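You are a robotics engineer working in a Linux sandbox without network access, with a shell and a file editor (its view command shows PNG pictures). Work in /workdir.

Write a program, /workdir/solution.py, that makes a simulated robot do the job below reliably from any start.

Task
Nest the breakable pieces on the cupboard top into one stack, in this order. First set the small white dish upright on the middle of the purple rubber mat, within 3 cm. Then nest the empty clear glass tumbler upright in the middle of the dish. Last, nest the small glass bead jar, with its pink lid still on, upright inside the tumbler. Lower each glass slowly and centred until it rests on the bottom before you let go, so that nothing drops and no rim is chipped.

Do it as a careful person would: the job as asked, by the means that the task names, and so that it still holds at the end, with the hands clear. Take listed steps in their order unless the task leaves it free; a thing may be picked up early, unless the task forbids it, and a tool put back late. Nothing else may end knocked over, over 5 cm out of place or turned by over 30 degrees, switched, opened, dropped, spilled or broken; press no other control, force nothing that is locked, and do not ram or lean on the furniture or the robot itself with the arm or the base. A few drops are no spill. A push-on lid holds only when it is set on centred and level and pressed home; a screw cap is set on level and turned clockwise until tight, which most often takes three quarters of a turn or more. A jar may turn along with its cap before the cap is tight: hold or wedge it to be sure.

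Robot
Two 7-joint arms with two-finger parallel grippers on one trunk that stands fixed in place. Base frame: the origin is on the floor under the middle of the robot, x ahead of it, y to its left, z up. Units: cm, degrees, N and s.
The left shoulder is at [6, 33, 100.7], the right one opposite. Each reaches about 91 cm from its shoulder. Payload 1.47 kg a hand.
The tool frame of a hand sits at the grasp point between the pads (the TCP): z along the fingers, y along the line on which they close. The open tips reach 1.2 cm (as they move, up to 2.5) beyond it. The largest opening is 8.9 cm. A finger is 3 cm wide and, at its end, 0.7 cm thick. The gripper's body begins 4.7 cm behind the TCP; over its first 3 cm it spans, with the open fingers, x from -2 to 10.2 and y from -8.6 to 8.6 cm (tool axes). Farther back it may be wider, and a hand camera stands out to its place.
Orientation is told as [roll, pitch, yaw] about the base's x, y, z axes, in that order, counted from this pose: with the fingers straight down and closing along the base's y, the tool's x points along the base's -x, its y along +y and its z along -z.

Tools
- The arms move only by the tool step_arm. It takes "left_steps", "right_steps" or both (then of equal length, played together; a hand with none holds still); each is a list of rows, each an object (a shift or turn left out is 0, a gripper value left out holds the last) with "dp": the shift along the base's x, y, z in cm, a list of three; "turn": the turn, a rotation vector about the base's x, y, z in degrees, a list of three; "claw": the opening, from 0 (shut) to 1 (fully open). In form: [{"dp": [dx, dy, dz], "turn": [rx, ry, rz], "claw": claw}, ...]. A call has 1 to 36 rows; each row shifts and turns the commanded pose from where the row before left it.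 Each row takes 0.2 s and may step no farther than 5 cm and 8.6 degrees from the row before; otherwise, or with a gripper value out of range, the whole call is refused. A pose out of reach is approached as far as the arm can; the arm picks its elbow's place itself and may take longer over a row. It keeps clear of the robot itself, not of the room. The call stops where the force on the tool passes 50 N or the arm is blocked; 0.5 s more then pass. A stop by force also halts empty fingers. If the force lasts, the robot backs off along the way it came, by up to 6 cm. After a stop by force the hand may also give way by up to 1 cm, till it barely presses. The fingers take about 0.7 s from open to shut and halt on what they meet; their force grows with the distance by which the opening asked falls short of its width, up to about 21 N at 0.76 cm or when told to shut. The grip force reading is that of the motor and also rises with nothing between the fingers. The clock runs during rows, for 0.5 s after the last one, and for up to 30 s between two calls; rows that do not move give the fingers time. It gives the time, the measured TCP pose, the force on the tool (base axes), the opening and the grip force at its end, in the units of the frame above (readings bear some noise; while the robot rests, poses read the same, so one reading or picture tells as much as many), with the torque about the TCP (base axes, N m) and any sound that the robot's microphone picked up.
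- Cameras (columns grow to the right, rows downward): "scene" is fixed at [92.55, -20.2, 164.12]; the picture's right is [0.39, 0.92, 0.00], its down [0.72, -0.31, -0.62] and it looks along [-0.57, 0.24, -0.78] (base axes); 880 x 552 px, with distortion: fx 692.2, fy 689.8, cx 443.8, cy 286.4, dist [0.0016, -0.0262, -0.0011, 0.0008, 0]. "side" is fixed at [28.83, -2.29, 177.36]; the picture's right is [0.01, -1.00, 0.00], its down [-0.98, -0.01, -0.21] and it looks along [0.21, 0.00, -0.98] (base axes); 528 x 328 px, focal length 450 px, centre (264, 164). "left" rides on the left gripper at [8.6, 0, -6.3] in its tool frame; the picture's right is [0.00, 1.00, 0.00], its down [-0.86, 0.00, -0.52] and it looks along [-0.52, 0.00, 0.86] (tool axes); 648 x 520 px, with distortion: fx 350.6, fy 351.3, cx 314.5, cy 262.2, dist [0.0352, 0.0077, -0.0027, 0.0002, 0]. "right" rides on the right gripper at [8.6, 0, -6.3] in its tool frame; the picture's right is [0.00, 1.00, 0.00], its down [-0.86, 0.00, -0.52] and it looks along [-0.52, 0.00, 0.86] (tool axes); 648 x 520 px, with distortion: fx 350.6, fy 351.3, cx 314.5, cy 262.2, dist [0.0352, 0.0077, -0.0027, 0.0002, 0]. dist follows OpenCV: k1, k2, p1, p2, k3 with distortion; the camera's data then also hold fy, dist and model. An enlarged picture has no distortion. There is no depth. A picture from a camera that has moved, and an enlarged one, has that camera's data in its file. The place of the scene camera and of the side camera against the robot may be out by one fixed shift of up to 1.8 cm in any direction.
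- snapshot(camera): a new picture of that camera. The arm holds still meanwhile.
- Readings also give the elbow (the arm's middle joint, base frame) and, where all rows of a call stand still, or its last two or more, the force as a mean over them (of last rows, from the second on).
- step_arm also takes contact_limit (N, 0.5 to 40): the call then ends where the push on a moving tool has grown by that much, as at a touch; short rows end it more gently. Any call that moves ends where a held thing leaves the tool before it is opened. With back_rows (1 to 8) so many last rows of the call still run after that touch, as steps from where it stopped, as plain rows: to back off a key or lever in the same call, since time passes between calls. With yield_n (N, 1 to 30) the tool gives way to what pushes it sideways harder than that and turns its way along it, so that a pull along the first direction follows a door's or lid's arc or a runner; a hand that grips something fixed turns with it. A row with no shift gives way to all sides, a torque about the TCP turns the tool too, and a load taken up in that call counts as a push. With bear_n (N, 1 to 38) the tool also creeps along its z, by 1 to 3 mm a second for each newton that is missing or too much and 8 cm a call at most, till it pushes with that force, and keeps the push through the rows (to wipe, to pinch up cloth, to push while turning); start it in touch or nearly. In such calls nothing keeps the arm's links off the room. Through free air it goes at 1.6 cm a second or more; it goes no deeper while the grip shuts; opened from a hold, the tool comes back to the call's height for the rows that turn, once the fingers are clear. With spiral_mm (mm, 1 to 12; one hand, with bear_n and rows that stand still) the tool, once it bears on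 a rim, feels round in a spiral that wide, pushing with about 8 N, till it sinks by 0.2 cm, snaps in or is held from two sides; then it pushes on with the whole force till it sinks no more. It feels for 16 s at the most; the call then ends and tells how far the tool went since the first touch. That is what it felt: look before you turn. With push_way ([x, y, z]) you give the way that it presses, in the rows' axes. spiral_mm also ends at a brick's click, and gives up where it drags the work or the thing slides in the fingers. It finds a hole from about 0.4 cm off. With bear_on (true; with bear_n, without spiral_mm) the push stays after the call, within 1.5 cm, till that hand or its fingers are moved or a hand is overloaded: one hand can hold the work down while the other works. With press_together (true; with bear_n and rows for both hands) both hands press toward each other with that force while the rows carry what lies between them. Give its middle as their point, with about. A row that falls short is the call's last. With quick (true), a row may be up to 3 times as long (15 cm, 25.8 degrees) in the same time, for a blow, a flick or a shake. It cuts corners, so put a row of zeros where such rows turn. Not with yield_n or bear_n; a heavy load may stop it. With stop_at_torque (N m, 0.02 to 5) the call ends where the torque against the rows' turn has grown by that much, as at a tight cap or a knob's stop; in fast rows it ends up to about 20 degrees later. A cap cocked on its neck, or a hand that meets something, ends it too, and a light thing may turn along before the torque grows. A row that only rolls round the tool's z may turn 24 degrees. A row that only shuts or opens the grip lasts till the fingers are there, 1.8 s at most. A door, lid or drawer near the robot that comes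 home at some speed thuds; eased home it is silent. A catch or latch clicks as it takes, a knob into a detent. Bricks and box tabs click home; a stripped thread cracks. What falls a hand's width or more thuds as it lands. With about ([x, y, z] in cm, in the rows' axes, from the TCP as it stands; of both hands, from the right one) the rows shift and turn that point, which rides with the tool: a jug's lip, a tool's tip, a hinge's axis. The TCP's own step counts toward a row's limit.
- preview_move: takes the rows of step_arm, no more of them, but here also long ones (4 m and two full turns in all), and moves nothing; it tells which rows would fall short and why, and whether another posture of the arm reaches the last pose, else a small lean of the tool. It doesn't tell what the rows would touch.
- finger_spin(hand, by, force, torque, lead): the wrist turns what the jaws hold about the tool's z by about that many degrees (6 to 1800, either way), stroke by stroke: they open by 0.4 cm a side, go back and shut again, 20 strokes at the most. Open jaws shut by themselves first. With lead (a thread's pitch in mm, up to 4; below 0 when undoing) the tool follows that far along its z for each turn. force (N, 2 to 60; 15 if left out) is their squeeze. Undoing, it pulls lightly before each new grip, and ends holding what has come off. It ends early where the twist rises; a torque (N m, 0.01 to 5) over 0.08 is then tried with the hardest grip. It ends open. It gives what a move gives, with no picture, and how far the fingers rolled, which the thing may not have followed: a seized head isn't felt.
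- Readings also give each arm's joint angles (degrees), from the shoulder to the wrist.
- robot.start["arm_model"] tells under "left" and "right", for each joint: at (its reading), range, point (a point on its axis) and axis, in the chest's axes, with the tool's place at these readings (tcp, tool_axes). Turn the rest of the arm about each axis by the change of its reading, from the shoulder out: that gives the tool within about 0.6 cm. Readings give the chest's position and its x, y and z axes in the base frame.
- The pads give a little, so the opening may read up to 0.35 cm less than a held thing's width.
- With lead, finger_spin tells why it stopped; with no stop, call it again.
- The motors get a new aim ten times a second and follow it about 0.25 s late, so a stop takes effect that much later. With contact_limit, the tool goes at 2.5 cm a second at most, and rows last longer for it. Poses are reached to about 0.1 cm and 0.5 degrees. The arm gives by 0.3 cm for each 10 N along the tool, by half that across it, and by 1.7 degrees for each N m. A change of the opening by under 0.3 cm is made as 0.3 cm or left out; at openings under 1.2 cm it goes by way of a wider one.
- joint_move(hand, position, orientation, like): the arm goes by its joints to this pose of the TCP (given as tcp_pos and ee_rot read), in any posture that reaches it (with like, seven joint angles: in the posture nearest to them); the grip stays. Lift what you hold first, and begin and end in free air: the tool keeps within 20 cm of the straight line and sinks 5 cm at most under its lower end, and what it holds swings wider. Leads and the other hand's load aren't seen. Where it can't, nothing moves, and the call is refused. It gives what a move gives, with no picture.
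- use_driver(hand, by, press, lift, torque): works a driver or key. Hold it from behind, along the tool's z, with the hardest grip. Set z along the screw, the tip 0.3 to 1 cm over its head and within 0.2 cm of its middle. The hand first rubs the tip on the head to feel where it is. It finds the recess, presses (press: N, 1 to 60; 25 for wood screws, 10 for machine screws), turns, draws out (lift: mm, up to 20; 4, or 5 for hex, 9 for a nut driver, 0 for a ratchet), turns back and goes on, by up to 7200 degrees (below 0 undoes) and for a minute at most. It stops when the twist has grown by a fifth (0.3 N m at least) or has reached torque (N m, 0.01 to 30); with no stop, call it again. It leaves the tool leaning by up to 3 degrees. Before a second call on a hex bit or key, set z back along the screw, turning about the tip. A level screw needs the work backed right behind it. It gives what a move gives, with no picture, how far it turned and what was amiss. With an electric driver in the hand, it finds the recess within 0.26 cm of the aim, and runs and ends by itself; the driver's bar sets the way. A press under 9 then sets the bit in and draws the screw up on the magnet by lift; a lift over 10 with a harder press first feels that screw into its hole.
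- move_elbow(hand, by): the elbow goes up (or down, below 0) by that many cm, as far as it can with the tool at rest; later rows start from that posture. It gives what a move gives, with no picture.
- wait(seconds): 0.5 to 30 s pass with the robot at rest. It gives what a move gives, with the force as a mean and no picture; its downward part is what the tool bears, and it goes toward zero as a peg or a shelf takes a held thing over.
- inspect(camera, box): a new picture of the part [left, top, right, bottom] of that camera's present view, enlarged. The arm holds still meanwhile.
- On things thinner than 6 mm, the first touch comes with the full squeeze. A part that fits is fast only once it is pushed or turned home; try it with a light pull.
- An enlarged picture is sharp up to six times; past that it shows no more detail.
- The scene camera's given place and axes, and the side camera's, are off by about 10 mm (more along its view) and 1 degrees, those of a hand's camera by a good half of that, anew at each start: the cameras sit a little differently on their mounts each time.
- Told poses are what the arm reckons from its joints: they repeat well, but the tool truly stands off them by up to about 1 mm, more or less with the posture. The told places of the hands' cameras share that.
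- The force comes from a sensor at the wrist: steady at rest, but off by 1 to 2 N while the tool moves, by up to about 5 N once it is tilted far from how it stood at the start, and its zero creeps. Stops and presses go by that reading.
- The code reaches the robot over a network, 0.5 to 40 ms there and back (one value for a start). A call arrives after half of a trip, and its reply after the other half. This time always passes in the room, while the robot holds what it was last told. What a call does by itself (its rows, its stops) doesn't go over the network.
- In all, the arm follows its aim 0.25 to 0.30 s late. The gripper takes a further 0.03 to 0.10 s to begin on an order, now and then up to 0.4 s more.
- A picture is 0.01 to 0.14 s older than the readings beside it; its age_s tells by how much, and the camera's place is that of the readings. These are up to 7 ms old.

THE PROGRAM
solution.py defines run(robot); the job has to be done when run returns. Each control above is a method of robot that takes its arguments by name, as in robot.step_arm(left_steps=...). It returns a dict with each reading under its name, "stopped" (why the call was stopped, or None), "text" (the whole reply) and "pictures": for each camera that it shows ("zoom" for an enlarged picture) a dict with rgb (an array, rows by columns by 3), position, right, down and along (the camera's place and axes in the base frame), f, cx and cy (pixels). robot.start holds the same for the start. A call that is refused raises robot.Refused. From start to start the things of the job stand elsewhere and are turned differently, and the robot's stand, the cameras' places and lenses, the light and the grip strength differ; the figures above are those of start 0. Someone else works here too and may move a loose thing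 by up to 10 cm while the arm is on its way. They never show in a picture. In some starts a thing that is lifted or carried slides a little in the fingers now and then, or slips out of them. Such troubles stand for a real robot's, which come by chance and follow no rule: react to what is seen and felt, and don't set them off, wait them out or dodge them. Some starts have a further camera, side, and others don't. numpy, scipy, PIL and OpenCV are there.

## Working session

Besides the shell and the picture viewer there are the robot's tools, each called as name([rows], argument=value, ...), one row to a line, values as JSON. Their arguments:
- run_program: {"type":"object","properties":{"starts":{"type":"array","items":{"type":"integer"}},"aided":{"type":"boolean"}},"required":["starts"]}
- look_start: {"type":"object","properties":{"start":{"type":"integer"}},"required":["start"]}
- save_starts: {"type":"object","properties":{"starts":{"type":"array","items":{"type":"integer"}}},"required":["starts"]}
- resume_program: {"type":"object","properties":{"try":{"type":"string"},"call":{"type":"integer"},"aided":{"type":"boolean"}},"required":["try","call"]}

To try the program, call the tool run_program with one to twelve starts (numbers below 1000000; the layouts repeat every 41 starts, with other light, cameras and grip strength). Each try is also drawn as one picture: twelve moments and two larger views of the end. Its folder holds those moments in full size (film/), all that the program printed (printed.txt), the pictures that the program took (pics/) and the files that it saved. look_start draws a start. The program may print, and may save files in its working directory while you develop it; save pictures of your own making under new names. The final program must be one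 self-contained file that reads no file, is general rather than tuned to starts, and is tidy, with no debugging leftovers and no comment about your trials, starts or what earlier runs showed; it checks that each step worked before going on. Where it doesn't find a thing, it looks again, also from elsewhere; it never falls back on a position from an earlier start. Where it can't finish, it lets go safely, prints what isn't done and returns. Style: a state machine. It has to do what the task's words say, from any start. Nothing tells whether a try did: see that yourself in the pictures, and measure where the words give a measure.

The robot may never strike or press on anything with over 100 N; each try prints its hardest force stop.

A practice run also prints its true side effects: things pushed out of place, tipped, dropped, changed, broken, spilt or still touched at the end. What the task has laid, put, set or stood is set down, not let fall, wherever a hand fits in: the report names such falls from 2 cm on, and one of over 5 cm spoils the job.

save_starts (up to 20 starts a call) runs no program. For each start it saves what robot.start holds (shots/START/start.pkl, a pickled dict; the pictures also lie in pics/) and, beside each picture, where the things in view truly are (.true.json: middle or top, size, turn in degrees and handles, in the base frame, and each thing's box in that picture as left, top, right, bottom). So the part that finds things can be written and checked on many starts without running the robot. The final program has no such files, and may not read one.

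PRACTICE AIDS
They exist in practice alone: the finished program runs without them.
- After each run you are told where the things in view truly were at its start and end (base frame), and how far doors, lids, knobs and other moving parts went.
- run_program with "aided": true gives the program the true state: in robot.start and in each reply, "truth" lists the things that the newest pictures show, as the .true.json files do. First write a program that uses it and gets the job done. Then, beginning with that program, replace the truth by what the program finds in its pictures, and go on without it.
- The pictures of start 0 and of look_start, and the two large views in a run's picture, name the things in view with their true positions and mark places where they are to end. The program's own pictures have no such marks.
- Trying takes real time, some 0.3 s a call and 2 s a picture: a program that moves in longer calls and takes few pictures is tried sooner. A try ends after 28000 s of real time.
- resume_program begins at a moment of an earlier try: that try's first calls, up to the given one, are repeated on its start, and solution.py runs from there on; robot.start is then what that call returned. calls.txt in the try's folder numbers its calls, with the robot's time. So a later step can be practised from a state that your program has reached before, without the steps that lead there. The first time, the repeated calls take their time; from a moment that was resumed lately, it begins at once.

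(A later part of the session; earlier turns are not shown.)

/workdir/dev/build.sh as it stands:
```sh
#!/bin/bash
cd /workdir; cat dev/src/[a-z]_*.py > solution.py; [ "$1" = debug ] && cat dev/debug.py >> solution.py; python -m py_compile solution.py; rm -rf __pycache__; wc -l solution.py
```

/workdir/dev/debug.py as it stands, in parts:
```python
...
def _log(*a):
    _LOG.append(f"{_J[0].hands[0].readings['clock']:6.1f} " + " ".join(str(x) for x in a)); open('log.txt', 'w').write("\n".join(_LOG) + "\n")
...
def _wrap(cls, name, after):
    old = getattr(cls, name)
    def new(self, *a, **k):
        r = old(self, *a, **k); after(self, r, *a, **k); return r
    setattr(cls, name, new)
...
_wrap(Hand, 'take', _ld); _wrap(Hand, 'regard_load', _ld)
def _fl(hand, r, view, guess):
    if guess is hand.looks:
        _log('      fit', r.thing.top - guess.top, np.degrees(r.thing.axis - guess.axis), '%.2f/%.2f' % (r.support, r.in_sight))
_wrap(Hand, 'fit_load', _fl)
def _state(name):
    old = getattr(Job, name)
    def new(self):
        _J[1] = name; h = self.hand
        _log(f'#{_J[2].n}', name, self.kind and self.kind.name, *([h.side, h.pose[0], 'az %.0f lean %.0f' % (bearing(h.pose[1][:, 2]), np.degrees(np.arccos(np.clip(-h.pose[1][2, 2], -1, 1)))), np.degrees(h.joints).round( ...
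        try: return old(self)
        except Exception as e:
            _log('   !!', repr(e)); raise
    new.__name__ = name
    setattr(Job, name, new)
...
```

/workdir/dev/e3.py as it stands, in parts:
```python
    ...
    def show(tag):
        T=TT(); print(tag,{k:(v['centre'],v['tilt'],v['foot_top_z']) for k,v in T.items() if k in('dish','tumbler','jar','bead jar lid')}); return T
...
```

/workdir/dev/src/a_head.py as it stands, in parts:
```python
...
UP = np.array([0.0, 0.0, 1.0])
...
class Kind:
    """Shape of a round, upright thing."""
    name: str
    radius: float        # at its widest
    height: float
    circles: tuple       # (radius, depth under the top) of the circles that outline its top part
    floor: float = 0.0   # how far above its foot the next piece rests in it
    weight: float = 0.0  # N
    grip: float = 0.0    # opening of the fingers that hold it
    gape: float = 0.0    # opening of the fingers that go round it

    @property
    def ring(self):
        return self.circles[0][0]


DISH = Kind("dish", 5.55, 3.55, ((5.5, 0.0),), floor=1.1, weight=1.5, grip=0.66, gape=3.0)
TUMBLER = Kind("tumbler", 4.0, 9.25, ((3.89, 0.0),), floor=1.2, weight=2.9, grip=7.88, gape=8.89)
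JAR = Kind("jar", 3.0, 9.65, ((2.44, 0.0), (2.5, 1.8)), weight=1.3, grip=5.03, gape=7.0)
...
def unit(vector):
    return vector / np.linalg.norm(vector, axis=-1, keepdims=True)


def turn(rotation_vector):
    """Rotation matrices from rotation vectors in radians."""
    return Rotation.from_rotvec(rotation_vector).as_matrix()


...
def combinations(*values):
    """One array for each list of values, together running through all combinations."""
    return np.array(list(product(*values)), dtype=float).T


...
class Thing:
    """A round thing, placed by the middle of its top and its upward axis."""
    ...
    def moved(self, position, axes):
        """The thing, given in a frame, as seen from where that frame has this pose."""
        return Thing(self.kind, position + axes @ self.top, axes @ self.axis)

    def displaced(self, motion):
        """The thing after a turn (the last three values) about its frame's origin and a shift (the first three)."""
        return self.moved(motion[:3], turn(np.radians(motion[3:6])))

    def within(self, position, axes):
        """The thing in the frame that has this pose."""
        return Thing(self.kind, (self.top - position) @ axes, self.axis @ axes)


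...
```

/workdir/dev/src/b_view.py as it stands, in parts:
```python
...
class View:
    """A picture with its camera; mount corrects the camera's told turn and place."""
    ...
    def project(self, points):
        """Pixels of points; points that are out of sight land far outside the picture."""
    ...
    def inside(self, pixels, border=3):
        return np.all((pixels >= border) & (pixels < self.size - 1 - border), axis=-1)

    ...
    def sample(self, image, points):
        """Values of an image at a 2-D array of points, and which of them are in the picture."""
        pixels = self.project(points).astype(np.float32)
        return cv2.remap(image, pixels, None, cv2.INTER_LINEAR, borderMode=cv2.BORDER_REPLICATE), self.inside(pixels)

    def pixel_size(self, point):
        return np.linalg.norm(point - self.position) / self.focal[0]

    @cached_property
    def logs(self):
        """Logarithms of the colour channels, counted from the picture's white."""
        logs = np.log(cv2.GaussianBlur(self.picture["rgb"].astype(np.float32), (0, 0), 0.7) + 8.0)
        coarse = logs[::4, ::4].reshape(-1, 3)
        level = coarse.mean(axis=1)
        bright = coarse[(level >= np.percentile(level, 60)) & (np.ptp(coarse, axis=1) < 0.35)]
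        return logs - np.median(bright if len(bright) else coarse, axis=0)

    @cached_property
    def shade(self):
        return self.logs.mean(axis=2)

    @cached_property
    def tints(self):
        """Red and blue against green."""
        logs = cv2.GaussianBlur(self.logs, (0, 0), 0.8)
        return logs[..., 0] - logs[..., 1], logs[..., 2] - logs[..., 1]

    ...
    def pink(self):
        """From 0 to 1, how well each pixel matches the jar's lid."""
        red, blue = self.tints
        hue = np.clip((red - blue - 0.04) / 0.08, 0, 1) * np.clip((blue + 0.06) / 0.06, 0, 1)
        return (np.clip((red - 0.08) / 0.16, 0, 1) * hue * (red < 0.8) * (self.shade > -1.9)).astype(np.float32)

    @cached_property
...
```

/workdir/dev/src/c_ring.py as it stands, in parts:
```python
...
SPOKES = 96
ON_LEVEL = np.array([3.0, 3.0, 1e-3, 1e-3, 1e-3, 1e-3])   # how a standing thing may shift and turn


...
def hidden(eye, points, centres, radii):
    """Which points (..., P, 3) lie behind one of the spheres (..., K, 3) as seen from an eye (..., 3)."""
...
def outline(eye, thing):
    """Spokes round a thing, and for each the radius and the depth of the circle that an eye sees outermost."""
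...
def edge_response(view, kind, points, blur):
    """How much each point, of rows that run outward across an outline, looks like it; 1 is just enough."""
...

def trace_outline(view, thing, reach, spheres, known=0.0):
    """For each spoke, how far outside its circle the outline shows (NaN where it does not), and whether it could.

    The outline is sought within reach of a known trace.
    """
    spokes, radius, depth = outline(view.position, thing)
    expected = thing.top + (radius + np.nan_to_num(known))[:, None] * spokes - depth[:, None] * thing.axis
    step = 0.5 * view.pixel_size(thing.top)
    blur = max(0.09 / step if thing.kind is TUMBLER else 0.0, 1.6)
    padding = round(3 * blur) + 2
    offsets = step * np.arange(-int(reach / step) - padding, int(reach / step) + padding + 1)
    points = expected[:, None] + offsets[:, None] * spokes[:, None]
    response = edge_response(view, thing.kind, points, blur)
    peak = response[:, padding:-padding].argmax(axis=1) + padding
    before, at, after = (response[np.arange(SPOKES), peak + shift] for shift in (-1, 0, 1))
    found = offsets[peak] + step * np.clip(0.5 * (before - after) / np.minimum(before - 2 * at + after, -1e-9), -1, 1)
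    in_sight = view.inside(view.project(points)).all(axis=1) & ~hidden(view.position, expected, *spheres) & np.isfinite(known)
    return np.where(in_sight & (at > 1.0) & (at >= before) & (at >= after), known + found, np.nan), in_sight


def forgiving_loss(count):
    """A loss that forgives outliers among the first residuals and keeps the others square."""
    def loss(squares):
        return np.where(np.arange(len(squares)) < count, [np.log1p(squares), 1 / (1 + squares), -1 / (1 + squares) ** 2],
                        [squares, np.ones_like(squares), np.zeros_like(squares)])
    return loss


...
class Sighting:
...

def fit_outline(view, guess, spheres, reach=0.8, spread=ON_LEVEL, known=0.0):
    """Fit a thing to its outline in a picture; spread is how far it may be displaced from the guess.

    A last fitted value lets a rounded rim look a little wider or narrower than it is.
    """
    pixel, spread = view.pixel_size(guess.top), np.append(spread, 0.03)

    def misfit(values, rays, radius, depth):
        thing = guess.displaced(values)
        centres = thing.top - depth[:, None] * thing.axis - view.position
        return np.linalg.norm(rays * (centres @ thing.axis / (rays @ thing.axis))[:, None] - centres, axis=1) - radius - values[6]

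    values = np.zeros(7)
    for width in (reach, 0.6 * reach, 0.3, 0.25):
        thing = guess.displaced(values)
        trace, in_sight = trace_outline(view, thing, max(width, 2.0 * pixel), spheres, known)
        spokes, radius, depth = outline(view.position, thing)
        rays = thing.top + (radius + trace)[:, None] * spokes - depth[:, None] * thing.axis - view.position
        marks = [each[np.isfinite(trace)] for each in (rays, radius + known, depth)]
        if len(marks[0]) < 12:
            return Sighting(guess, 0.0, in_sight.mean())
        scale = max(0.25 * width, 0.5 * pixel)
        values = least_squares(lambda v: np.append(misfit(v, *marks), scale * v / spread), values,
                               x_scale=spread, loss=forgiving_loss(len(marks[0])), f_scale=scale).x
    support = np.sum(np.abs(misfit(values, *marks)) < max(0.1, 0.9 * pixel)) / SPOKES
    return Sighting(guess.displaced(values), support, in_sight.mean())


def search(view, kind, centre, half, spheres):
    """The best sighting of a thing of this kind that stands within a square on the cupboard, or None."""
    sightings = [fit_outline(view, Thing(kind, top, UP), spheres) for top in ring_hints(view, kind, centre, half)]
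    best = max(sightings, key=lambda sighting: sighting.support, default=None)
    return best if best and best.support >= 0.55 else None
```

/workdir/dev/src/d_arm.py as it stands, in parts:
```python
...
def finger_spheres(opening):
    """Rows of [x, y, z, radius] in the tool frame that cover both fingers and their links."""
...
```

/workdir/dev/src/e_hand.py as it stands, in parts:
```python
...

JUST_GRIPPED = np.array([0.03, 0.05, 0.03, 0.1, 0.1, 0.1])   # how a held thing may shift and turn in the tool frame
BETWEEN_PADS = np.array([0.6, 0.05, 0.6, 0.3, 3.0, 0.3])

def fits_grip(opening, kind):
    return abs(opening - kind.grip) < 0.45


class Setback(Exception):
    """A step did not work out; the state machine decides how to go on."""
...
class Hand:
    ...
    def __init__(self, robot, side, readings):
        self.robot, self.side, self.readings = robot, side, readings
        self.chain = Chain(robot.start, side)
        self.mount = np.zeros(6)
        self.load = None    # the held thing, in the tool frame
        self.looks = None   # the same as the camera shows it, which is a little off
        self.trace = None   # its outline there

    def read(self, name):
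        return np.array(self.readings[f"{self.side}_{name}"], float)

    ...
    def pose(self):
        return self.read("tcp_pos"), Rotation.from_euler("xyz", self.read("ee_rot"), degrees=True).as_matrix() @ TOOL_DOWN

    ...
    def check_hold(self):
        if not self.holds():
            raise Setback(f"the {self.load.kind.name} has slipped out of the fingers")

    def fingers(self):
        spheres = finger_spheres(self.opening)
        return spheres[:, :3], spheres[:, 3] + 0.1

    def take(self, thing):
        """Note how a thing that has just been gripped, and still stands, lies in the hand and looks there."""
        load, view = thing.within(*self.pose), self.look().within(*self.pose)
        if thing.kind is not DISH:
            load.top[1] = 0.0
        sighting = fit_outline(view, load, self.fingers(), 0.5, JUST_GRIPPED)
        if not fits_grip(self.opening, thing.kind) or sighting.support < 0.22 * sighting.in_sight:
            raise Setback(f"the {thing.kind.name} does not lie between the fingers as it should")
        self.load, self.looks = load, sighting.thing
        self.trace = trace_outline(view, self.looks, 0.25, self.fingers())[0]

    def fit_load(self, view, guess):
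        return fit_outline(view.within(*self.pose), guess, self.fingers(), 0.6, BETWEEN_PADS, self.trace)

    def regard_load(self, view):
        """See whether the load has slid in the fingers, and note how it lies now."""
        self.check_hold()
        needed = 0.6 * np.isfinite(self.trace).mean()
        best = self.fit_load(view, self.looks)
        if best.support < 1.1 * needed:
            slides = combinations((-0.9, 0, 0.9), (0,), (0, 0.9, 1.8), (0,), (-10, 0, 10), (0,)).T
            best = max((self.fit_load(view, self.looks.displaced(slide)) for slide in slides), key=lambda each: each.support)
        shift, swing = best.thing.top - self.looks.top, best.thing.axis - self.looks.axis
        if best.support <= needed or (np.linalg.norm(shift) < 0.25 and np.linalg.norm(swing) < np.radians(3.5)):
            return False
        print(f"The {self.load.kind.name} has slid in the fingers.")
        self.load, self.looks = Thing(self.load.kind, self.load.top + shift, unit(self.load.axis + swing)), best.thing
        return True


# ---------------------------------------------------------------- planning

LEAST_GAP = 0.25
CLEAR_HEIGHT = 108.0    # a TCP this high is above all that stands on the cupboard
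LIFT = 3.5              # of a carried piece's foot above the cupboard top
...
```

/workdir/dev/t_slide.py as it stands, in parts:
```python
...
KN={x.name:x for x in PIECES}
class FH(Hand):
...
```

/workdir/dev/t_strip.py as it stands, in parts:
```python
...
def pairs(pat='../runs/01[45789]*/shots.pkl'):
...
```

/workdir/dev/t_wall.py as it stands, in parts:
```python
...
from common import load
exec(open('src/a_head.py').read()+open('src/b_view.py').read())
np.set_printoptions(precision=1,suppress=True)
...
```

View /workdir/dev/m.png

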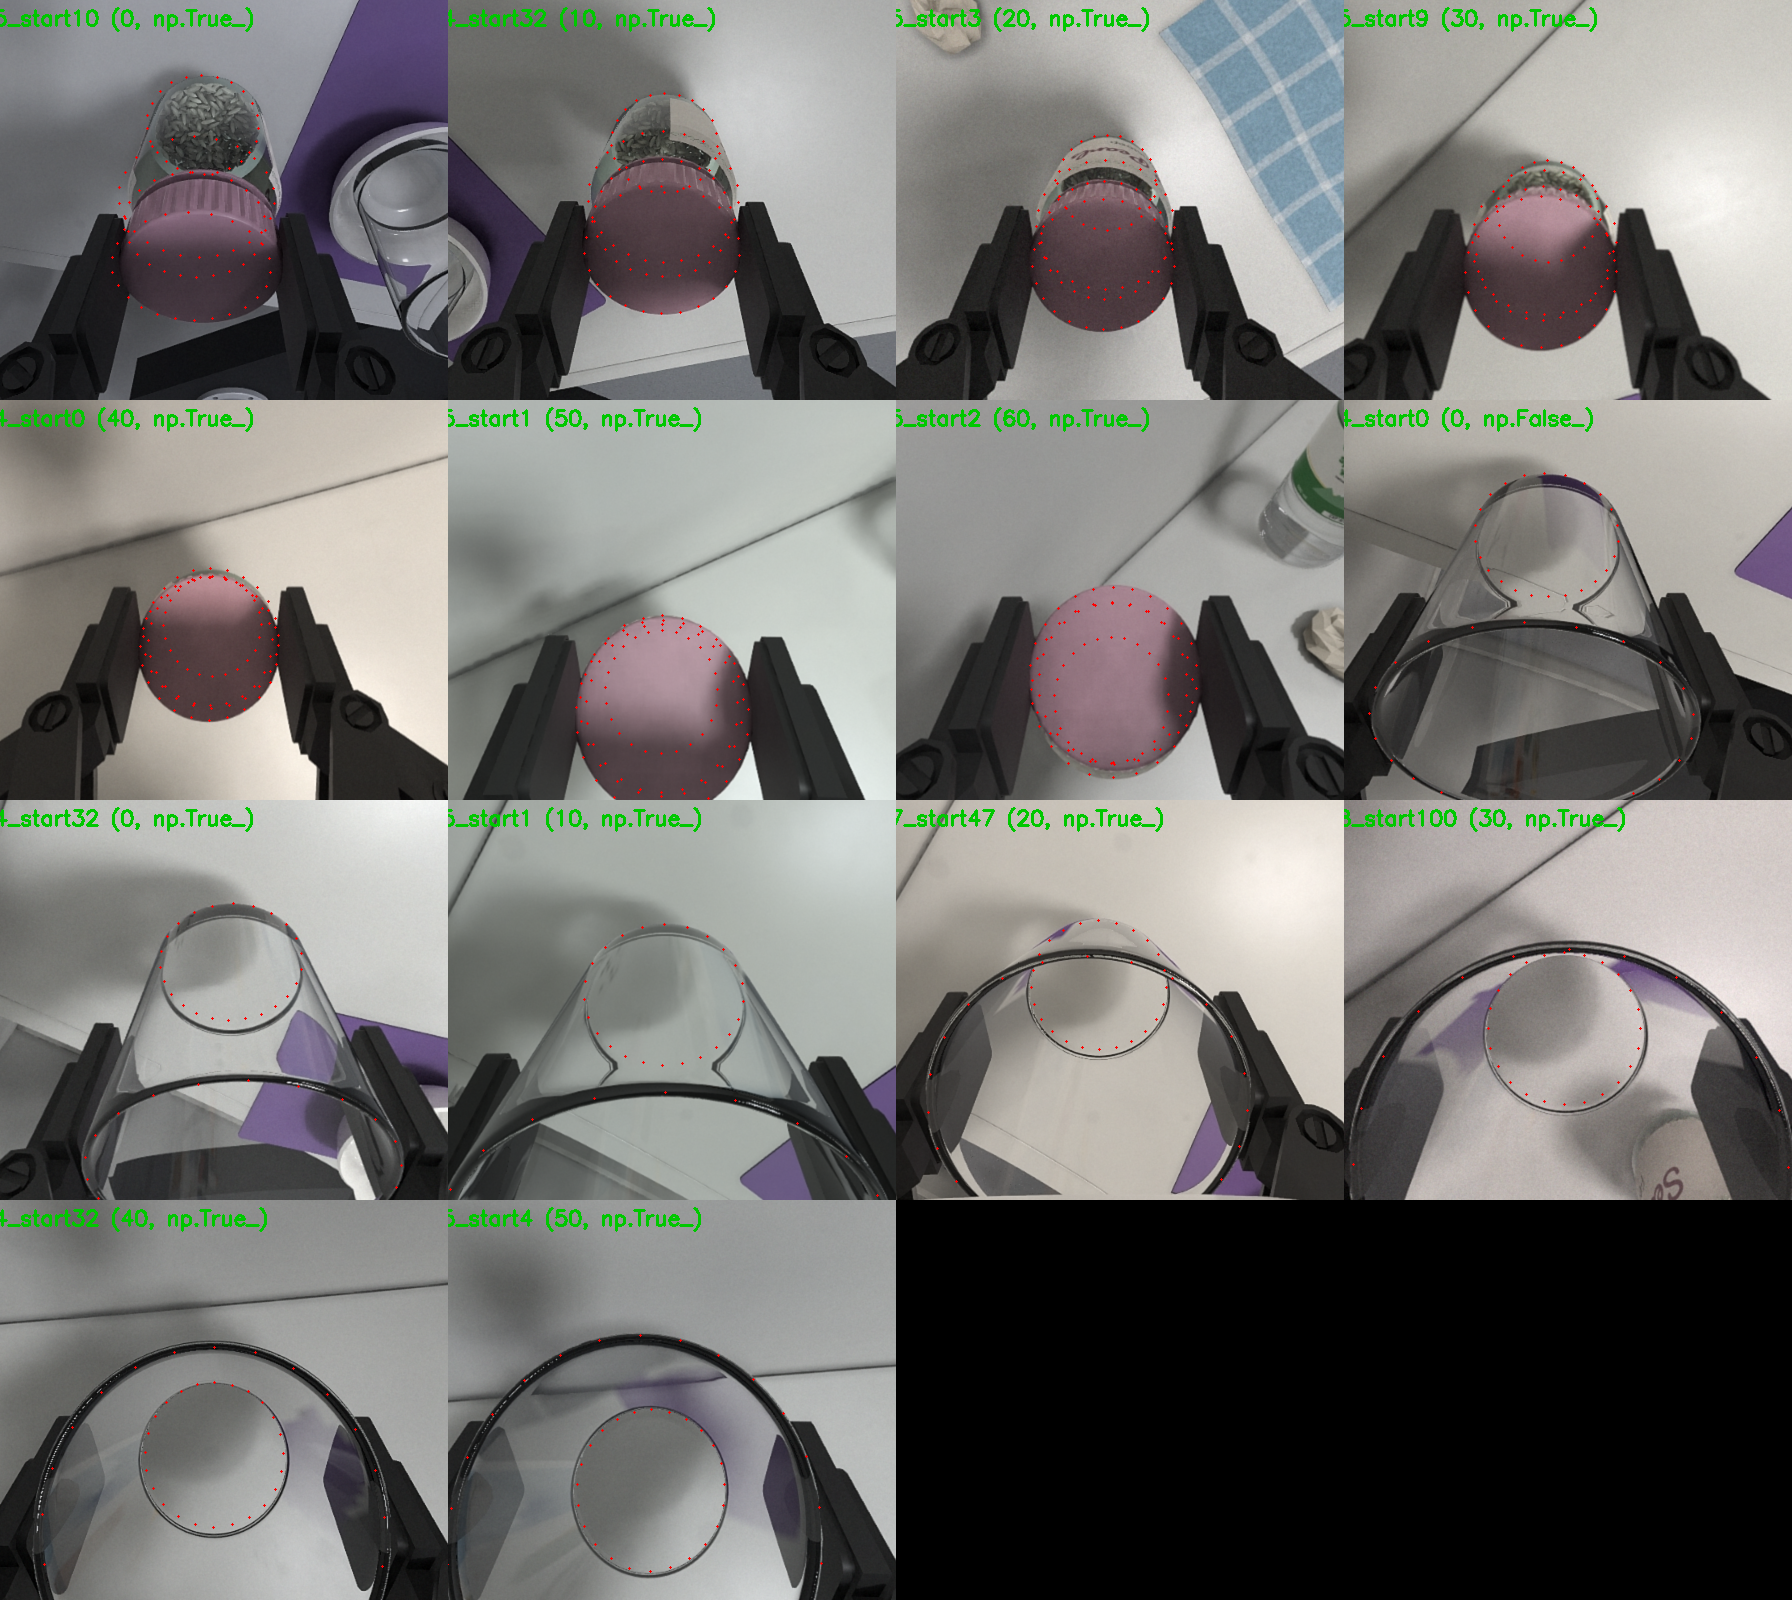

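```bash
cd /workdir/dev; cat > t_strip2.py <<'E'
from t_strip import *
STEP=.04
def strips(view,thing,fingers):
    spokes,radius,depth=outline(view.position,thing)
    rings=[(radius,depth)]+([(np.full(SPOKES,3.3),np.full(SPOKES,8.2))] if thing.kind is TUMBLER else [])
    out=[]
    for r,d in rings:
        mid=thing.top+r[:,None]*spokes-d[:,None]*thing.axis
        step=np.linalg.norm(mid-view.position,axis=1)/view.focal[0]*1.5
        out.append((mid[:,None]+(step[:,None]*np.arange(-10,11))[...,None]*spokes[:,None])[::2])
    P=np.concatenate(out)
    far=view.position+3*(P-view.position)
    ok=view.inside(view.project(P)).all(1)&~hidden(view.position,far[:,[4,10,16]].reshape(-1,3),*fingers).reshape(-1,3).any(1)
    return P[ok]
def look(view,kind,P,mode):
    img=view.tints[0] if kind is JAR else view.shade
    v=view.sample(np.ascontiguousarray(img),P.reshape(-1,P.shape[-3]*P.shape[-2],3))[0].reshape(P.shape[:-1])
    g=ndimage.gaussian_filter1d(v,1.2,axis=-1,order=1,mode='nearest')
    if mode=='abs': g=np.abs(g); g-=g.mean(-1,keepdims=True)
    return g/np.sqrt((g*g).sum(-1,keepdims=True)+.02**2)
def match(view,kind,P,ref,M,mode):
    R=turn(np.radians(M[:,2:3])*[0,1,0]); Q=np.einsum('nij,pqj->npqi',R,P)+(M[:,:2]@np.array([[1,0,0],[0,0,1.]]))[:,None,None]
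    return (look(view,kind,Q,mode)*ref).sum((1,2))/(ref*ref).sum()
if __name__=='__main__':
  mode=sys.argv[1]; Rz={}
  for run,Q in pairs():
    k=KN[Q[1]['load'][0]]
    if k.name not in sys.argv[2:]: continue
    load=Thing(k,*next(s for s in Q if s['load'])['load'][1:])
    for a,b in zip(Q,Q[1:3]):
        va,vb=(View(s['pic'],s['mount']).within(*s['pose']) for s in (a,b)); sp=finger_spheres(a['opening'])
        P=strips(va,load,(sp[:,:3],sp[:,3])); ref=look(va,k,P[None],mode)[0]
        dn=unit(-b['pose'][1][2][[0,2]]); ac=np.array([dn[1],-dn[0]])
        d,c,t=combinations(np.arange(-2,2.01,.2),np.arange(-.6,.61,.2),np.arange(-12,12.1,3))
        M=np.column_stack([d[:,None]*dn+c[:,None]*ac,t]); t0=time.time()
        sc=match(vb,k,P,ref,M,mode); still=sc[(np.abs(d)<.01)&(np.abs(c)<.01)&(t==0)][0]
        foot=np.einsum('nij,j->ni',turn(np.radians(t)[:,None]*[0,1,0]),load.foot)[:,[0,2]]+M[:,:2]-load.foot[[0,2]]
        e=np.linalg.norm(foot,axis=1); i=sc.argmax()
        row=[still,sc.max()-still,e[i],sc[e>.7].max(),sc[(d>.5)&(t==0)&(np.abs(c)<.01)].max(),sc[(d>.9)&(t==0)&(np.abs(c)<.01)].max(),sc[(np.abs(d)<.01)&(np.abs(t)>5)&(np.abs(c)<.01)].max(),len(P),time.time()-t0]
        Rz.setdefault(k.name,[]).append(row)
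        if still<.4 or row[1]>.03: print(run,k.name,b['n'],b['state'],np.array(row),d[i].round(1),c[i].round(1),t[i])
  for k,r in Rz.items(): print(mode,k,len(r),'still, gain, err, best far, down>.5, down>.9, tilt>5, n, t\n',np.percentile(r,[0,5,50,95,100],axis=0))
E
(timeout 570 python t_strip2.py abs dish tumbler jar > /tmp/s1.txt 2>&1 &  timeout 570 python t_strip2.py sign dish tumbler jar > /tmp/s2.txt 2>&1; wait); cat /tmp/s1.txt /tmp/s2.txt
```

```text
014_start32 dish 60 centre [ 0.49  0.12  0.28  0.33  0.13  0.13  0.14 33.    0.13] 0.2 -0.2 0.0
014_start32 tumbler 89 grip [ 0.45  0.04  0.16  0.38  0.26  0.06  0.08 57.    0.24] -0.0 -0.2 3.0
015_start2 jar 125 centre [ 0.5   0.05  1.47  0.55  0.23  0.22  0.33 36.    0.14] 0.2 -0.2 9.0
015_start3 dish 48 centre [ 0.53  0.04  0.2   0.35  0.1   0.1   0.14 34.    0.14] 0.2 0.0 0.0
015_start7 tumbler 100 centre [ 0.62  0.04  0.4   0.55  0.32  0.12  0.18 65.    0.26] -0.4 0.0 0.0
017_start47 dish 45 grip [ 0.47  0.13  0.2   0.33  0.1   0.1   0.18 34.    0.14] -0.2 0.0 0.0
017_start62 jar 140 centre [ 0.28  0.02  1.53  0.3   0.15  0.    0.11 35.    0.14] -0.0 -0.2 9.0
017_start70 jar 123 centre [ 0.16  0.05  1.52  0.2   0.04 -0.01  0.13 34.    0.14] -0.0 -0.2 9.0
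017_start75 jar 125 centre [ 0.2   0.08  1.52  0.28  0.16 -0.01  0.18 34.    0.13] -0.0 -0.2 9.0
018_start101 jar 138 centre [ 0.31  0.04  2.66  0.35  0.12 -0.    0.19 34.    0.17] -1.8 0.0 9.0
018_start102 jar 207 grip [ 0.88  0.04  0.38  0.84  0.35  0.35  0.25 36.    0.14] -0.0 -0.2 3.0
018_start104 jar 120 centre [ 0.82  0.09  0.94  0.91  0.   -0.06  0.2  37.    0.19] -0.0 0.2 -6.0
018_start106 jar 123 centre [ 0.57  0.07  0.2   0.58  0.39  0.39  0.16 34.    0.13] -0.2 0.0 0.0
018_start97 jar 123 centre [ 0.76  0.1   1.38  0.86  0.2   0.2   0.13 32.    0.13] -0.2 -0.4 9.0
018_start98 tumbler 82 grip [ 0.66  0.04  0.2   0.45  0.34  0.28  0.2  58.    0.23] 0.2 0.0 0.0
abs dish 62 still, gain, err, best far, down>.5, down>.9, tilt>5, n, t
 [[ 0.47  0.    0.    0.22  0.01 -0.02  0.01 27.    0.11]
 [ 0.53  0.    0.    0.27  0.04  0.    0.03 29.    0.12]
 [ 0.79  0.    0.    0.33  0.09  0.07  0.11 33.    0.13]
 [ 0.94  0.    0.    0.4   0.16  0.13  0.18 34.    0.18]
 [ 0.97  0.13  0.28  0.5   0.2   0.18  0.23 35.    0.24]]
abs tumbler 66 still, gain, err, best far, down>.5, down>.9, tilt>5, n, t
 [[ 0.45  0.    0.    0.34  0.03 -0.02 -0.01 55.    0.21]
 [ 0.54  0.    0.    0.35  0.09  0.01  0.02 56.    0.22]
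 [ 0.72  0.    0.    0.45  0.27  0.13  0.08 59.    0.24]
 [ 0.85  0.02  0.12  0.53  0.54  0.34  0.29 65.    0.36]
 [ 0.92  0.04  0.4   0.59  0.61  0.39  0.31 67.    0.4 ]]
abs jar 62 still, gain, err, best far, down>.5, down>.9, tilt>5, n, t
 [[ 0.16  0.    0.    0.2  -0.01 -0.12 -0.05 24.    0.1 ]
 [ 0.31  0.    0.    0.36  0.01 -0.06 -0.02 31.05  0.13]
 [ 0.92  0.    0.    0.84  0.24  0.1   0.14 35.5   0.14]
 [ 0.99  0.07  1.71  0.96  0.43  0.36  0.31 37.    0.19]
 [ 1.    0.1   2.66  0.99  0.53  0.39  0.39 38.    0.22]]
014_start32 dish 60 centre [ 0.48  0.07  0.2   0.35 -0.08 -0.09  0.12 33.    0.13] -0.0 0.2 0.0
015_start1 jar 138 centre [ 0.3   0.12  0.57  0.41  0.26  0.16  0.27 24.    0.1 ] -0.0 0.0 -3.0
015_start2 jar 125 centre [ 0.44  0.11  1.49  0.55  0.26  0.2   0.4  36.    0.14] -0.0 -0.2 9.0
015_start7 tumbler 100 centre [ 0.38  0.04  0.43  0.34  0.12  0.02  0.19 65.    0.26] 0.4 0.2 -3.0
017_start47 dish 45 grip [ 0.5   0.1   0.4   0.54  0.36  0.36  0.41 34.    0.14] 0.4 -0.2 3.0
017_start62 jar 140 centre [ 0.14  0.29  2.64  0.43  0.22  0.09  0.07 35.    0.14] -2.0 0.4 6.0
017_start70 jar 123 centre [-0.03  0.27  3.56  0.24  0.05  0.04  0.06 34.    0.13] -2.0 0.4 12.0
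017_start75 jar 125 centre [ 0.14  0.22  3.08  0.37  0.26  0.11  0.2  34.    0.14] -2.0 0.4 9.0
017_start78 dish 88 centre [ 0.29  0.18  2.04  0.47  0.39  0.35  0.25 32.    0.13] 1.8 -0.2 -9.0
018_start100 dish 48 grip [ 0.09  0.5   0.57  0.58  0.41  0.41  0.27 32.    0.14] 0.4 -0.4 0.0
018_start101 jar 138 centre [ 0.1   0.39  2.51  0.49  0.13  0.09  0.14 34.    0.17] -1.6 0.0 9.0
018_start104 jar 120 centre [ 0.88  0.06  0.94  0.94  0.2   0.1   0.43 37.    0.15] -0.0 0.2 -6.0
018_start106 jar 123 centre [ 0.67  0.05  0.2   0.67  0.47  0.43  0.37 34.    0.14] -0.2 0.0 0.0
018_start94 tumbler 110 grip [ 0.39  0.13  0.62  0.43  0.16  0.16  0.3  57.    0.23] 0.6 0.2 -3.0
018_start96 dish 45 grip [ 0.05  0.48  1.24  0.53  0.34  0.34  0.1  32.    0.13] 1.2 -0.4 9.0
018_start97 jar 123 centre [ 0.83  0.06  1.38  0.9   0.34  0.32  0.34 32.    0.12] -0.2 -0.4 9.0
sign dish 62 still, gain, err, best far, down>.5, down>.9, tilt>5, n, t
 [[ 0.05  0.    0.    0.27 -0.14 -0.14  0.03 27.    0.11]
 [ 0.48  0.    0.    0.29 -0.1  -0.1   0.04 29.    0.12]
 [ 0.84  0.    0.    0.35  0.01  0.01  0.16 33.    0.13]
 [ 0.95  0.1   0.39  0.53  0.34  0.34  0.25 34.    0.16]
 [ 0.99  0.5   2.04  0.58  0.41  0.41  0.41 35.    0.24]]
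sign tumbler 66 still, gain, err, best far, down>.5, down>.9, tilt>5, n, t
 [[ 0.38  0.    0.    0.25 -0.11 -0.14 -0.06 55.    0.21]
 [ 0.45  0.    0.    0.28 -0.07 -0.13 -0.04 56.    0.22]
 [ 0.76  0.    0.    0.38  0.12  0.08  0.04 59.    0.25]
 [ 0.89  0.01  0.28  0.51  0.27  0.23  0.32 65.    0.36]
 [ 0.94  0.13  0.62  0.57  0.35  0.33  0.37 67.    0.55]]
sign jar 62 still, gain, err, best far, down>.5, down>.9, tilt>5, n, t
 [[-0.03  0.    0.    0.24  0.05  0.04  0.06 24.    0.1 ]
 [ 0.15  0.    0.    0.44  0.13  0.06  0.14 31.05  0.13]
 [ 0.92  0.    0.    0.88  0.4   0.25  0.29 35.5   0.14]
 [ 0.99  0.22  2.48  0.97  0.58  0.45  0.49 37.    0.17]
 [ 1.    0.39  3.56  0.99  0.66  0.49  0.55 38.    0.25]]
```

```bash
cd /workdir/dev; cp -r src /tmp/src_bak1; python - <<'E'
def sub(p,a,b):
    s=open(p).read(); assert s.count(a)==1,(p,a,s.count(a)); open(p,'w').write(s.replace(a,b))
a='src/a_head.py'; b='src/b_view.py'; c='src/c_ring.py'; e='src/e_hand.py'; g='src/g_job.py'
sub(b,'''        """From 0 to 1, how well each pixel matches the jar's lid."""
        red, blue = self.tints
        hue = np.clip((red - blue - 0.04) / 0.08, 0, 1) * np.clip((blue + 0.06) / 0.06, 0, 1)
        return (np.clip((red - 0.08) / 0.16, 0, 1) * hue * (red < 0.8) * (self.shade > -1.9)).astype(np.float32)
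''','''        """From 0 to 1, how well each pixel matches the jar's lid, which turns pale where its red is overexposed."""
        red, blue = self.tints
        plain = np.clip((red - 0.08) / 0.16, 0, 1) * np.clip((red - blue - 0.04) / 0.08, 0, 1)
        pale = np.clip((red - 0.02) / 0.08, 0, 1) * self.burnt[..., 0] * (1 - self.burnt[..., 1])
        return (np.maximum(plain, pale) * np.clip((blue + 0.06) / 0.06, 0, 1) * (red < 0.8) * (self.shade > -1.9)).astype(np.float32)
''')
sub(b,'''    @cached_property
    def shade(self):''','''    @cached_property
    def burnt(self):
        """From 0 to 1, how near each colour channel is to being overexposed."""
        return np.clip((cv2.GaussianBlur(self.picture["rgb"].astype(np.float32), (0, 0), 0.7) - 245.0) / 7.0, 0, 1)

    @cached_property
    def shade(self):''')
s=open(c).read()
i=s.index('def trace_outline'); j=s.index('def forgiving_loss')
s=s[:i]+'''def trace_outline(view, thing, reach, spheres):
    """Marks of a thing's outline within reach of where it is expected, and the share of it that could show.

    A mark is a ray from the camera, with the radius and the depth of the circle that it belongs to.
    """
    spokes, radius, depth = outline(view.position, thing)
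    expected = thing.top + radius[:, None] * spokes - depth[:, None] * thing.axis
    step = 0.5 * view.pixel_size(thing.top)
    blur = max(0.09 / step if thing.kind is TUMBLER else 0.0, 1.6)
    padding = round(3 * blur) + 2
    offsets = step * np.arange(-int(reach / step) - padding, int(reach / step) + padding + 1)
    points = expected[:, None] + offsets[:, None] * spokes[:, None]
    response = edge_response(view, thing.kind, points, blur)
    peak = response[:, padding:-padding].argmax(axis=1) + padding
    before, at, after = (response[np.arange(SPOKES), peak + shift] for shift in (-1, 0, 1))
    found = offsets[peak] + step * np.clip(0.5 * (before - after) / np.minimum(before - 2 * at + after, -1e-9), -1, 1)
    burnt, inside = view.sample(view.burnt, points)
    marked = (at > 1.0) & (at >= before) & (at >= after)
    in_sight = inside.all(axis=1) & ~hidden(view.position, expected, *spheres) & (marked | (burnt.mean(axis=(1, 2)) < 0.9))
    rays = expected + found[:, None] * spokes - view.position
    return [each[marked & in_sight] for each in (rays, radius, depth)], in_sight.mean()


'''+s[j:]
i=s.index('def fit_outline'); j=s.index('def search')
s=s[:i]+'''def fit_outline(view, guess, spheres):
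    """Shift a standing thing, level, onto its outline in a picture.

    A third fitted value lets a rounded rim look a little wider or narrower than it is.
    """
    pixel, spread = view.pixel_size(guess.top), np.array([3.0, 3.0, 0.03])

    def shifted(values):
        return Thing(guess.kind, guess.top + values * [1, 1, 0], UP)

    def misfit(values, rays, radius, depth):
        centres = shifted(values).top - depth[:, None] * UP - view.position
        return np.linalg.norm(rays * centres[:, 2:] / rays[:, 2:] - centres, axis=1) - radius - values[2]

    values = np.zeros(3)
    for reach in (0.8, 0.5, 0.3, 0.25):
        marks, in_sight = trace_outline(view, shifted(values), max(reach, 2.0 * pixel), spheres)
        if len(marks[0]) < 12:
            return Sighting(guess, 0.0, in_sight)
        scale = max(0.25 * reach, 0.5 * pixel)
        values = least_squares(lambda v: np.append(misfit(v, *marks), scale * v / spread), values,
                               x_scale=spread, loss=forgiving_loss(len(marks[0])), f_scale=scale).x
    support = np.sum(np.abs(misfit(values, *marks)) < max(0.1, 0.9 * pixel)) / SPOKES
    return Sighting(shifted(values), support, in_sight)


'''+s[j:]
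s=s.replace('''ON_LEVEL = np.array([3.0, 3.0, 1e-3, 1e-3, 1e-3, 1e-3])   # how a standing thing may shift and turn
''','')
s=s.rstrip('\n')+'''


class Likeness:
    """How a held piece looks: its edges along short strips, in the tool frame, that run across its outlines."""

    def __init__(self, view, load, fingers):
        self.kind = load.kind
        spokes, radius, depth = (each[::2, None] for each in outline(view.position, load))
        circles = [(radius[..., None], depth[..., None]), *load.kind.shows_through]
        middles = [load.top + radius * spokes - depth * load.axis for radius, depth in circles]
        across = 1.5 * np.arange(-10, 11)[:, None] * spokes
        strips = np.concatenate([middle + view.pixel_size(middle.mean(axis=0)) * across for middle in middles])
        by_fingers = hidden(view.position, view.position + 3.0 * (strips[:, 4:-4] - view.position), *fingers)
        self.strips = strips[view.inside(view.project(strips)).all(axis=1) & ~by_fingers.any(axis=1)]
        self.edges = self.edges_at(view, self.strips[None])[0]

    def edges_at(self, view, strips):
        values = view.sample(view.pink if self.kind is JAR else view.shade, strips.reshape(len(strips), -1, 3))[0]
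        edges = np.abs(ndimage.gaussian_filter1d(values.reshape(strips.shape[:-1]), 1.2, order=1, mode="nearest"))
        edges -= edges.mean(axis=-1, keepdims=True)
        return edges / np.sqrt(np.sum(edges ** 2, axis=-1, keepdims=True) + 0.02 ** 2)

    def match(self, view, shifts, turns):
        """For each of these motions, how well the piece shows in a picture as if it had made it; 1 is perfect."""
        strips = shifts[:, None, None] + self.strips @ np.swapaxes(turns, 1, 2)[:, None]
        return np.sum(self.edges_at(view, strips) * self.edges, axis=(1, 2)) / (np.sum(self.edges ** 2) + 1.0)


'''
open(c,'w').write(s)
sub(a,'''    gape: float = 0.0    # opening of the fingers that go round it
''','''    gape: float = 0.0    # opening of the fingers that go round it
    shows_through: tuple = ()   # further circles that show through its wall
''')
sub(a,"weight=2.9, grip=7.88, gape=8.89)","weight=2.9, grip=7.88, gape=8.89, shows_through=((3.3, 8.2),))")
sub(a,'''    def displaced(self, motion):
        """The thing after a turn (the last three values) about its frame's origin and a shift (the first three)."""
        return self.moved(motion[:3], turn(np.radians(motion[3:6])))

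''','')
s=open(e).read()
i=s.index('    def fingers(self):'); j=s.index('# ---------------------------------------------------------------- planning')
s=s[:i]+'''    def take(self, thing):
        """Note how a thing that has just been gripped, and still stands, lies in the hand and looks there."""
        if not fits_grip(self.opening, thing.kind):
            raise Setback(f"the fingers closed to {self.opening:.1f} cm, not on the {thing.kind.name}")
        self.load = thing.within(*self.pose)
        if thing.kind is not DISH:
            self.load.top[1] = 0.0
        self.note_likeness(self.look())

    def note_likeness(self, view):
        fingers = finger_spheres(self.opening)
        self.likeness = Likeness(view.within(*self.pose), self.load, (fingers[:, :3], fingers[:, 3]))

    def regard_load(self, view):
        """See whether the load has clearly sunk or swung between the pads, and note how it lies now."""
        self.check_hold()
        down, seen = unit(-self.pose[1][2] * [1, 0, 1]), view.within(*self.pose)

        def best_of(slides):
            shifts, turns = slides[:, :2] @ [down, np.cross(ACROSS_PADS, down)], turn(np.radians(slides[:, 2:]) * ACROSS_PADS)
            scores = self.likeness.match(seen, shifts, turns) - np.abs(slides) @ [0.0, 0.1, 0.01]
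            return scores.max(), slides[scores.argmax()], self.load.moved(shifts[scores.argmax()], turns[scores.argmax()])

        still = best_of(np.zeros((1, 3)))[0]
        score, _, load = best_of(best_of(SLIDES)[1] + FINE_SLIDES)
        slid = score > max(still + 0.25, 0.45)
        if slid:
            print(f"The {load.kind.name} has slid in the fingers.")
            self.load = load
        self.note_likeness(view)
        return slid


'''+s[j:]
s=s.replace('''        self.looks = None   # the same as the camera shows it, which is a little off
        self.trace = None   # its outline there
''','''        self.likeness = None
''')
i=s.index('JUST_GRIPPED'); j=s.index('def fits_grip')
s=s[:i]+'''ACROSS_PADS = np.array([0.0, 1.0, 0.0])
SLIDES = combinations(np.arange(0.0, 2.1, 0.2), np.arange(-0.6, 0.7, 0.2), range(-15, 16, 3)).T   # down, aside, swing
FINE_SLIDES = combinations((-0.1, 0.0, 0.1), (-0.1, 0.0, 0.1), (-1.5, 0.0, 1.5)).T


'''+s[j:]
open(e,'w').write(s)
d='debug.py'; s=open(d).read()
i=s.index('def _fl('); j=s.index("def _state")
s=s[:i]+'''def _fl(lk, r, view, shifts, turns):
    if len(r) < 100: _log('      match %d %.2f' % (len(r), r.max()), shifts[r.argmax()], len(lk.strips))
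_wrap(Likeness, 'match', _fl)
'''+s[j:]
open(d,'w').write(s)
E
cat > t_strip3.py <<'E'
from t_strip import *
import lib; lib.print=lambda *a:None
R={}
for run,Q in pairs():
    k=KN[Q[1]['load'][0]]
    if k.name not in sys.argv[1:]: continue
    load=Thing(k,*next(s for s in Q if s['load'])['load'][1:]); h=FH()
    for a,b in zip(Q,Q[1:3]):
        for sl,rot in ((0,0),(.5,0),(1.0,0),(0.1,7),(.5,-10)):
            h.s=a; h.load=load; h.note_likeness(h.look()); h.s=b
            dn=unit(-h.pose[1][2]*[1,0,1]); T=turn(np.radians(rot)*ACROSS_PADS)
            h.load=load.within(sl*dn,T); h.likeness.strips=(h.likeness.strips-sl*dn)@T
            t=time.time(); r=h.regard_load(h.look())
            e=(h.load.foot-load.foot)@h.pose[1].T; an=np.degrees(np.linalg.norm(h.load.axis-load.axis))
            R.setdefault((k.name,sl,rot),[]).append((r,np.linalg.norm(e[:2]),abs(e[2]),an,time.time()-t))
            if r and (sl==0 or np.linalg.norm(e)>.8 and not rot): print(run,k.name,b['n'],sl,rot,e,an)
for k,r in R.items():
    r=np.array(r,float); d=r[r[:,0]>0] if r[:,0].any() else r; print(k,len(r),'detected %.2f'%r[:,0].mean(),'side',np.percentile(d[:,1],[50,90,100]),'z',np.percentile(d[:,2],[50,90,100]),'tilt',np.percentile(d[:,3],[50,90,100]),'t %.2f'%r[:,4].max())
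E
(timeout 570 python t_strip3.py dish jar > /tmp/s1.txt 2>&1 &  timeout 570 python t_strip3.py tumbler > /tmp/s2.txt 2>&1; wait); cat /tmp/s1.txt /tmp/s2.txt
```

```text
014_start32 dish 60 0 0 [-0.08 -0.07 -0.09] 0.0
015_start10 dish 58 0 0 [-0.07 -0.08 -0.09] 0.0
015_start3 dish 48 0 0 [ 0.04  0.01 -0.09] 0.0
017_start70 jar 123 1.0 0 [ 0.18 -1.02  0.02] 5.997255045892282
('dish', 0, 0) 62 detected 0.05 side [0.11 0.11 0.11] z [0.09 0.09 0.09] tilt [0. 0. 0.] t 0.17
('dish', 0.5, 0) 62 detected 0.98 side [0.   0.11 0.14] z [0.   0.09 0.09] tilt [0.   0.   1.39] t 0.12
('dish', 1.0, 0) 62 detected 1.00 side [0.   0.11 0.11] z [0.   0.09 0.09] tilt [0. 0. 0.] t 0.12
('dish', 0.1, 7) 62 detected 0.98 side [0.05 0.1  0.3 ] z [0.   0.09 0.2 ] tilt [0.46 0.93 3.71] t 0.11
('dish', 0.5, -10) 62 detected 0.89 side [0.05 0.15 0.19] z [0.   0.09 0.18] tilt [0.46 0.93 0.93] t 0.10
('jar', 0, 0) 62 detected 0.00 side [0. 0. 0.] z [0. 0. 0.] tilt [0. 0. 0.] t 0.19
('jar', 0.5, 0) 62 detected 1.00 side [0.   0.44 0.62] z [0.   0.11 0.13] tilt [0.   2.85 4.5 ] t 0.15
('jar', 1.0, 0) 62 detected 1.00 side [0.   0.26 1.03] z [0.   0.1  0.21] tilt [0.  1.5 6. ] t 0.16
('jar', 0.1, 7) 62 detected 1.00 side [0.38 1.13 1.14] z [0.03 0.16 0.2 ] tilt [2.5 7.  7. ] t 0.13
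('jar', 0.5, -10) 62 detected 0.94 side [0.36 1.61 2.07] z [0.09 0.33 0.54] tilt [ 2.5   9.99 12.97] t 0.23
('tumbler', 0, 0) 66 detected 0.00 side [0. 0. 0.] z [0. 0. 0.] tilt [0. 0. 0.] t 0.23
('tumbler', 0.5, 0) 66 detected 0.89 side [0.  0.1 0.2] z [0.  0.1 0.2] tilt [0. 0. 0.] t 0.18
('tumbler', 1.0, 0) 66 detected 1.00 side [0.   0.1  0.17] z [0.  0.1 0.5] tilt [0.  0.  1.5] t 0.23
('tumbler', 0.1, 7) 66 detected 0.95 side [0.06 0.13 0.17] z [0.1 0.2 0.5] tilt [0.5 2.  5.5] t 0.19
('tumbler', 0.5, -10) 66 detected 0.88 side [0.06 0.12 0.16] z [0.1 0.2 0.5] tilt [1. 1. 4.] t 0.23
```

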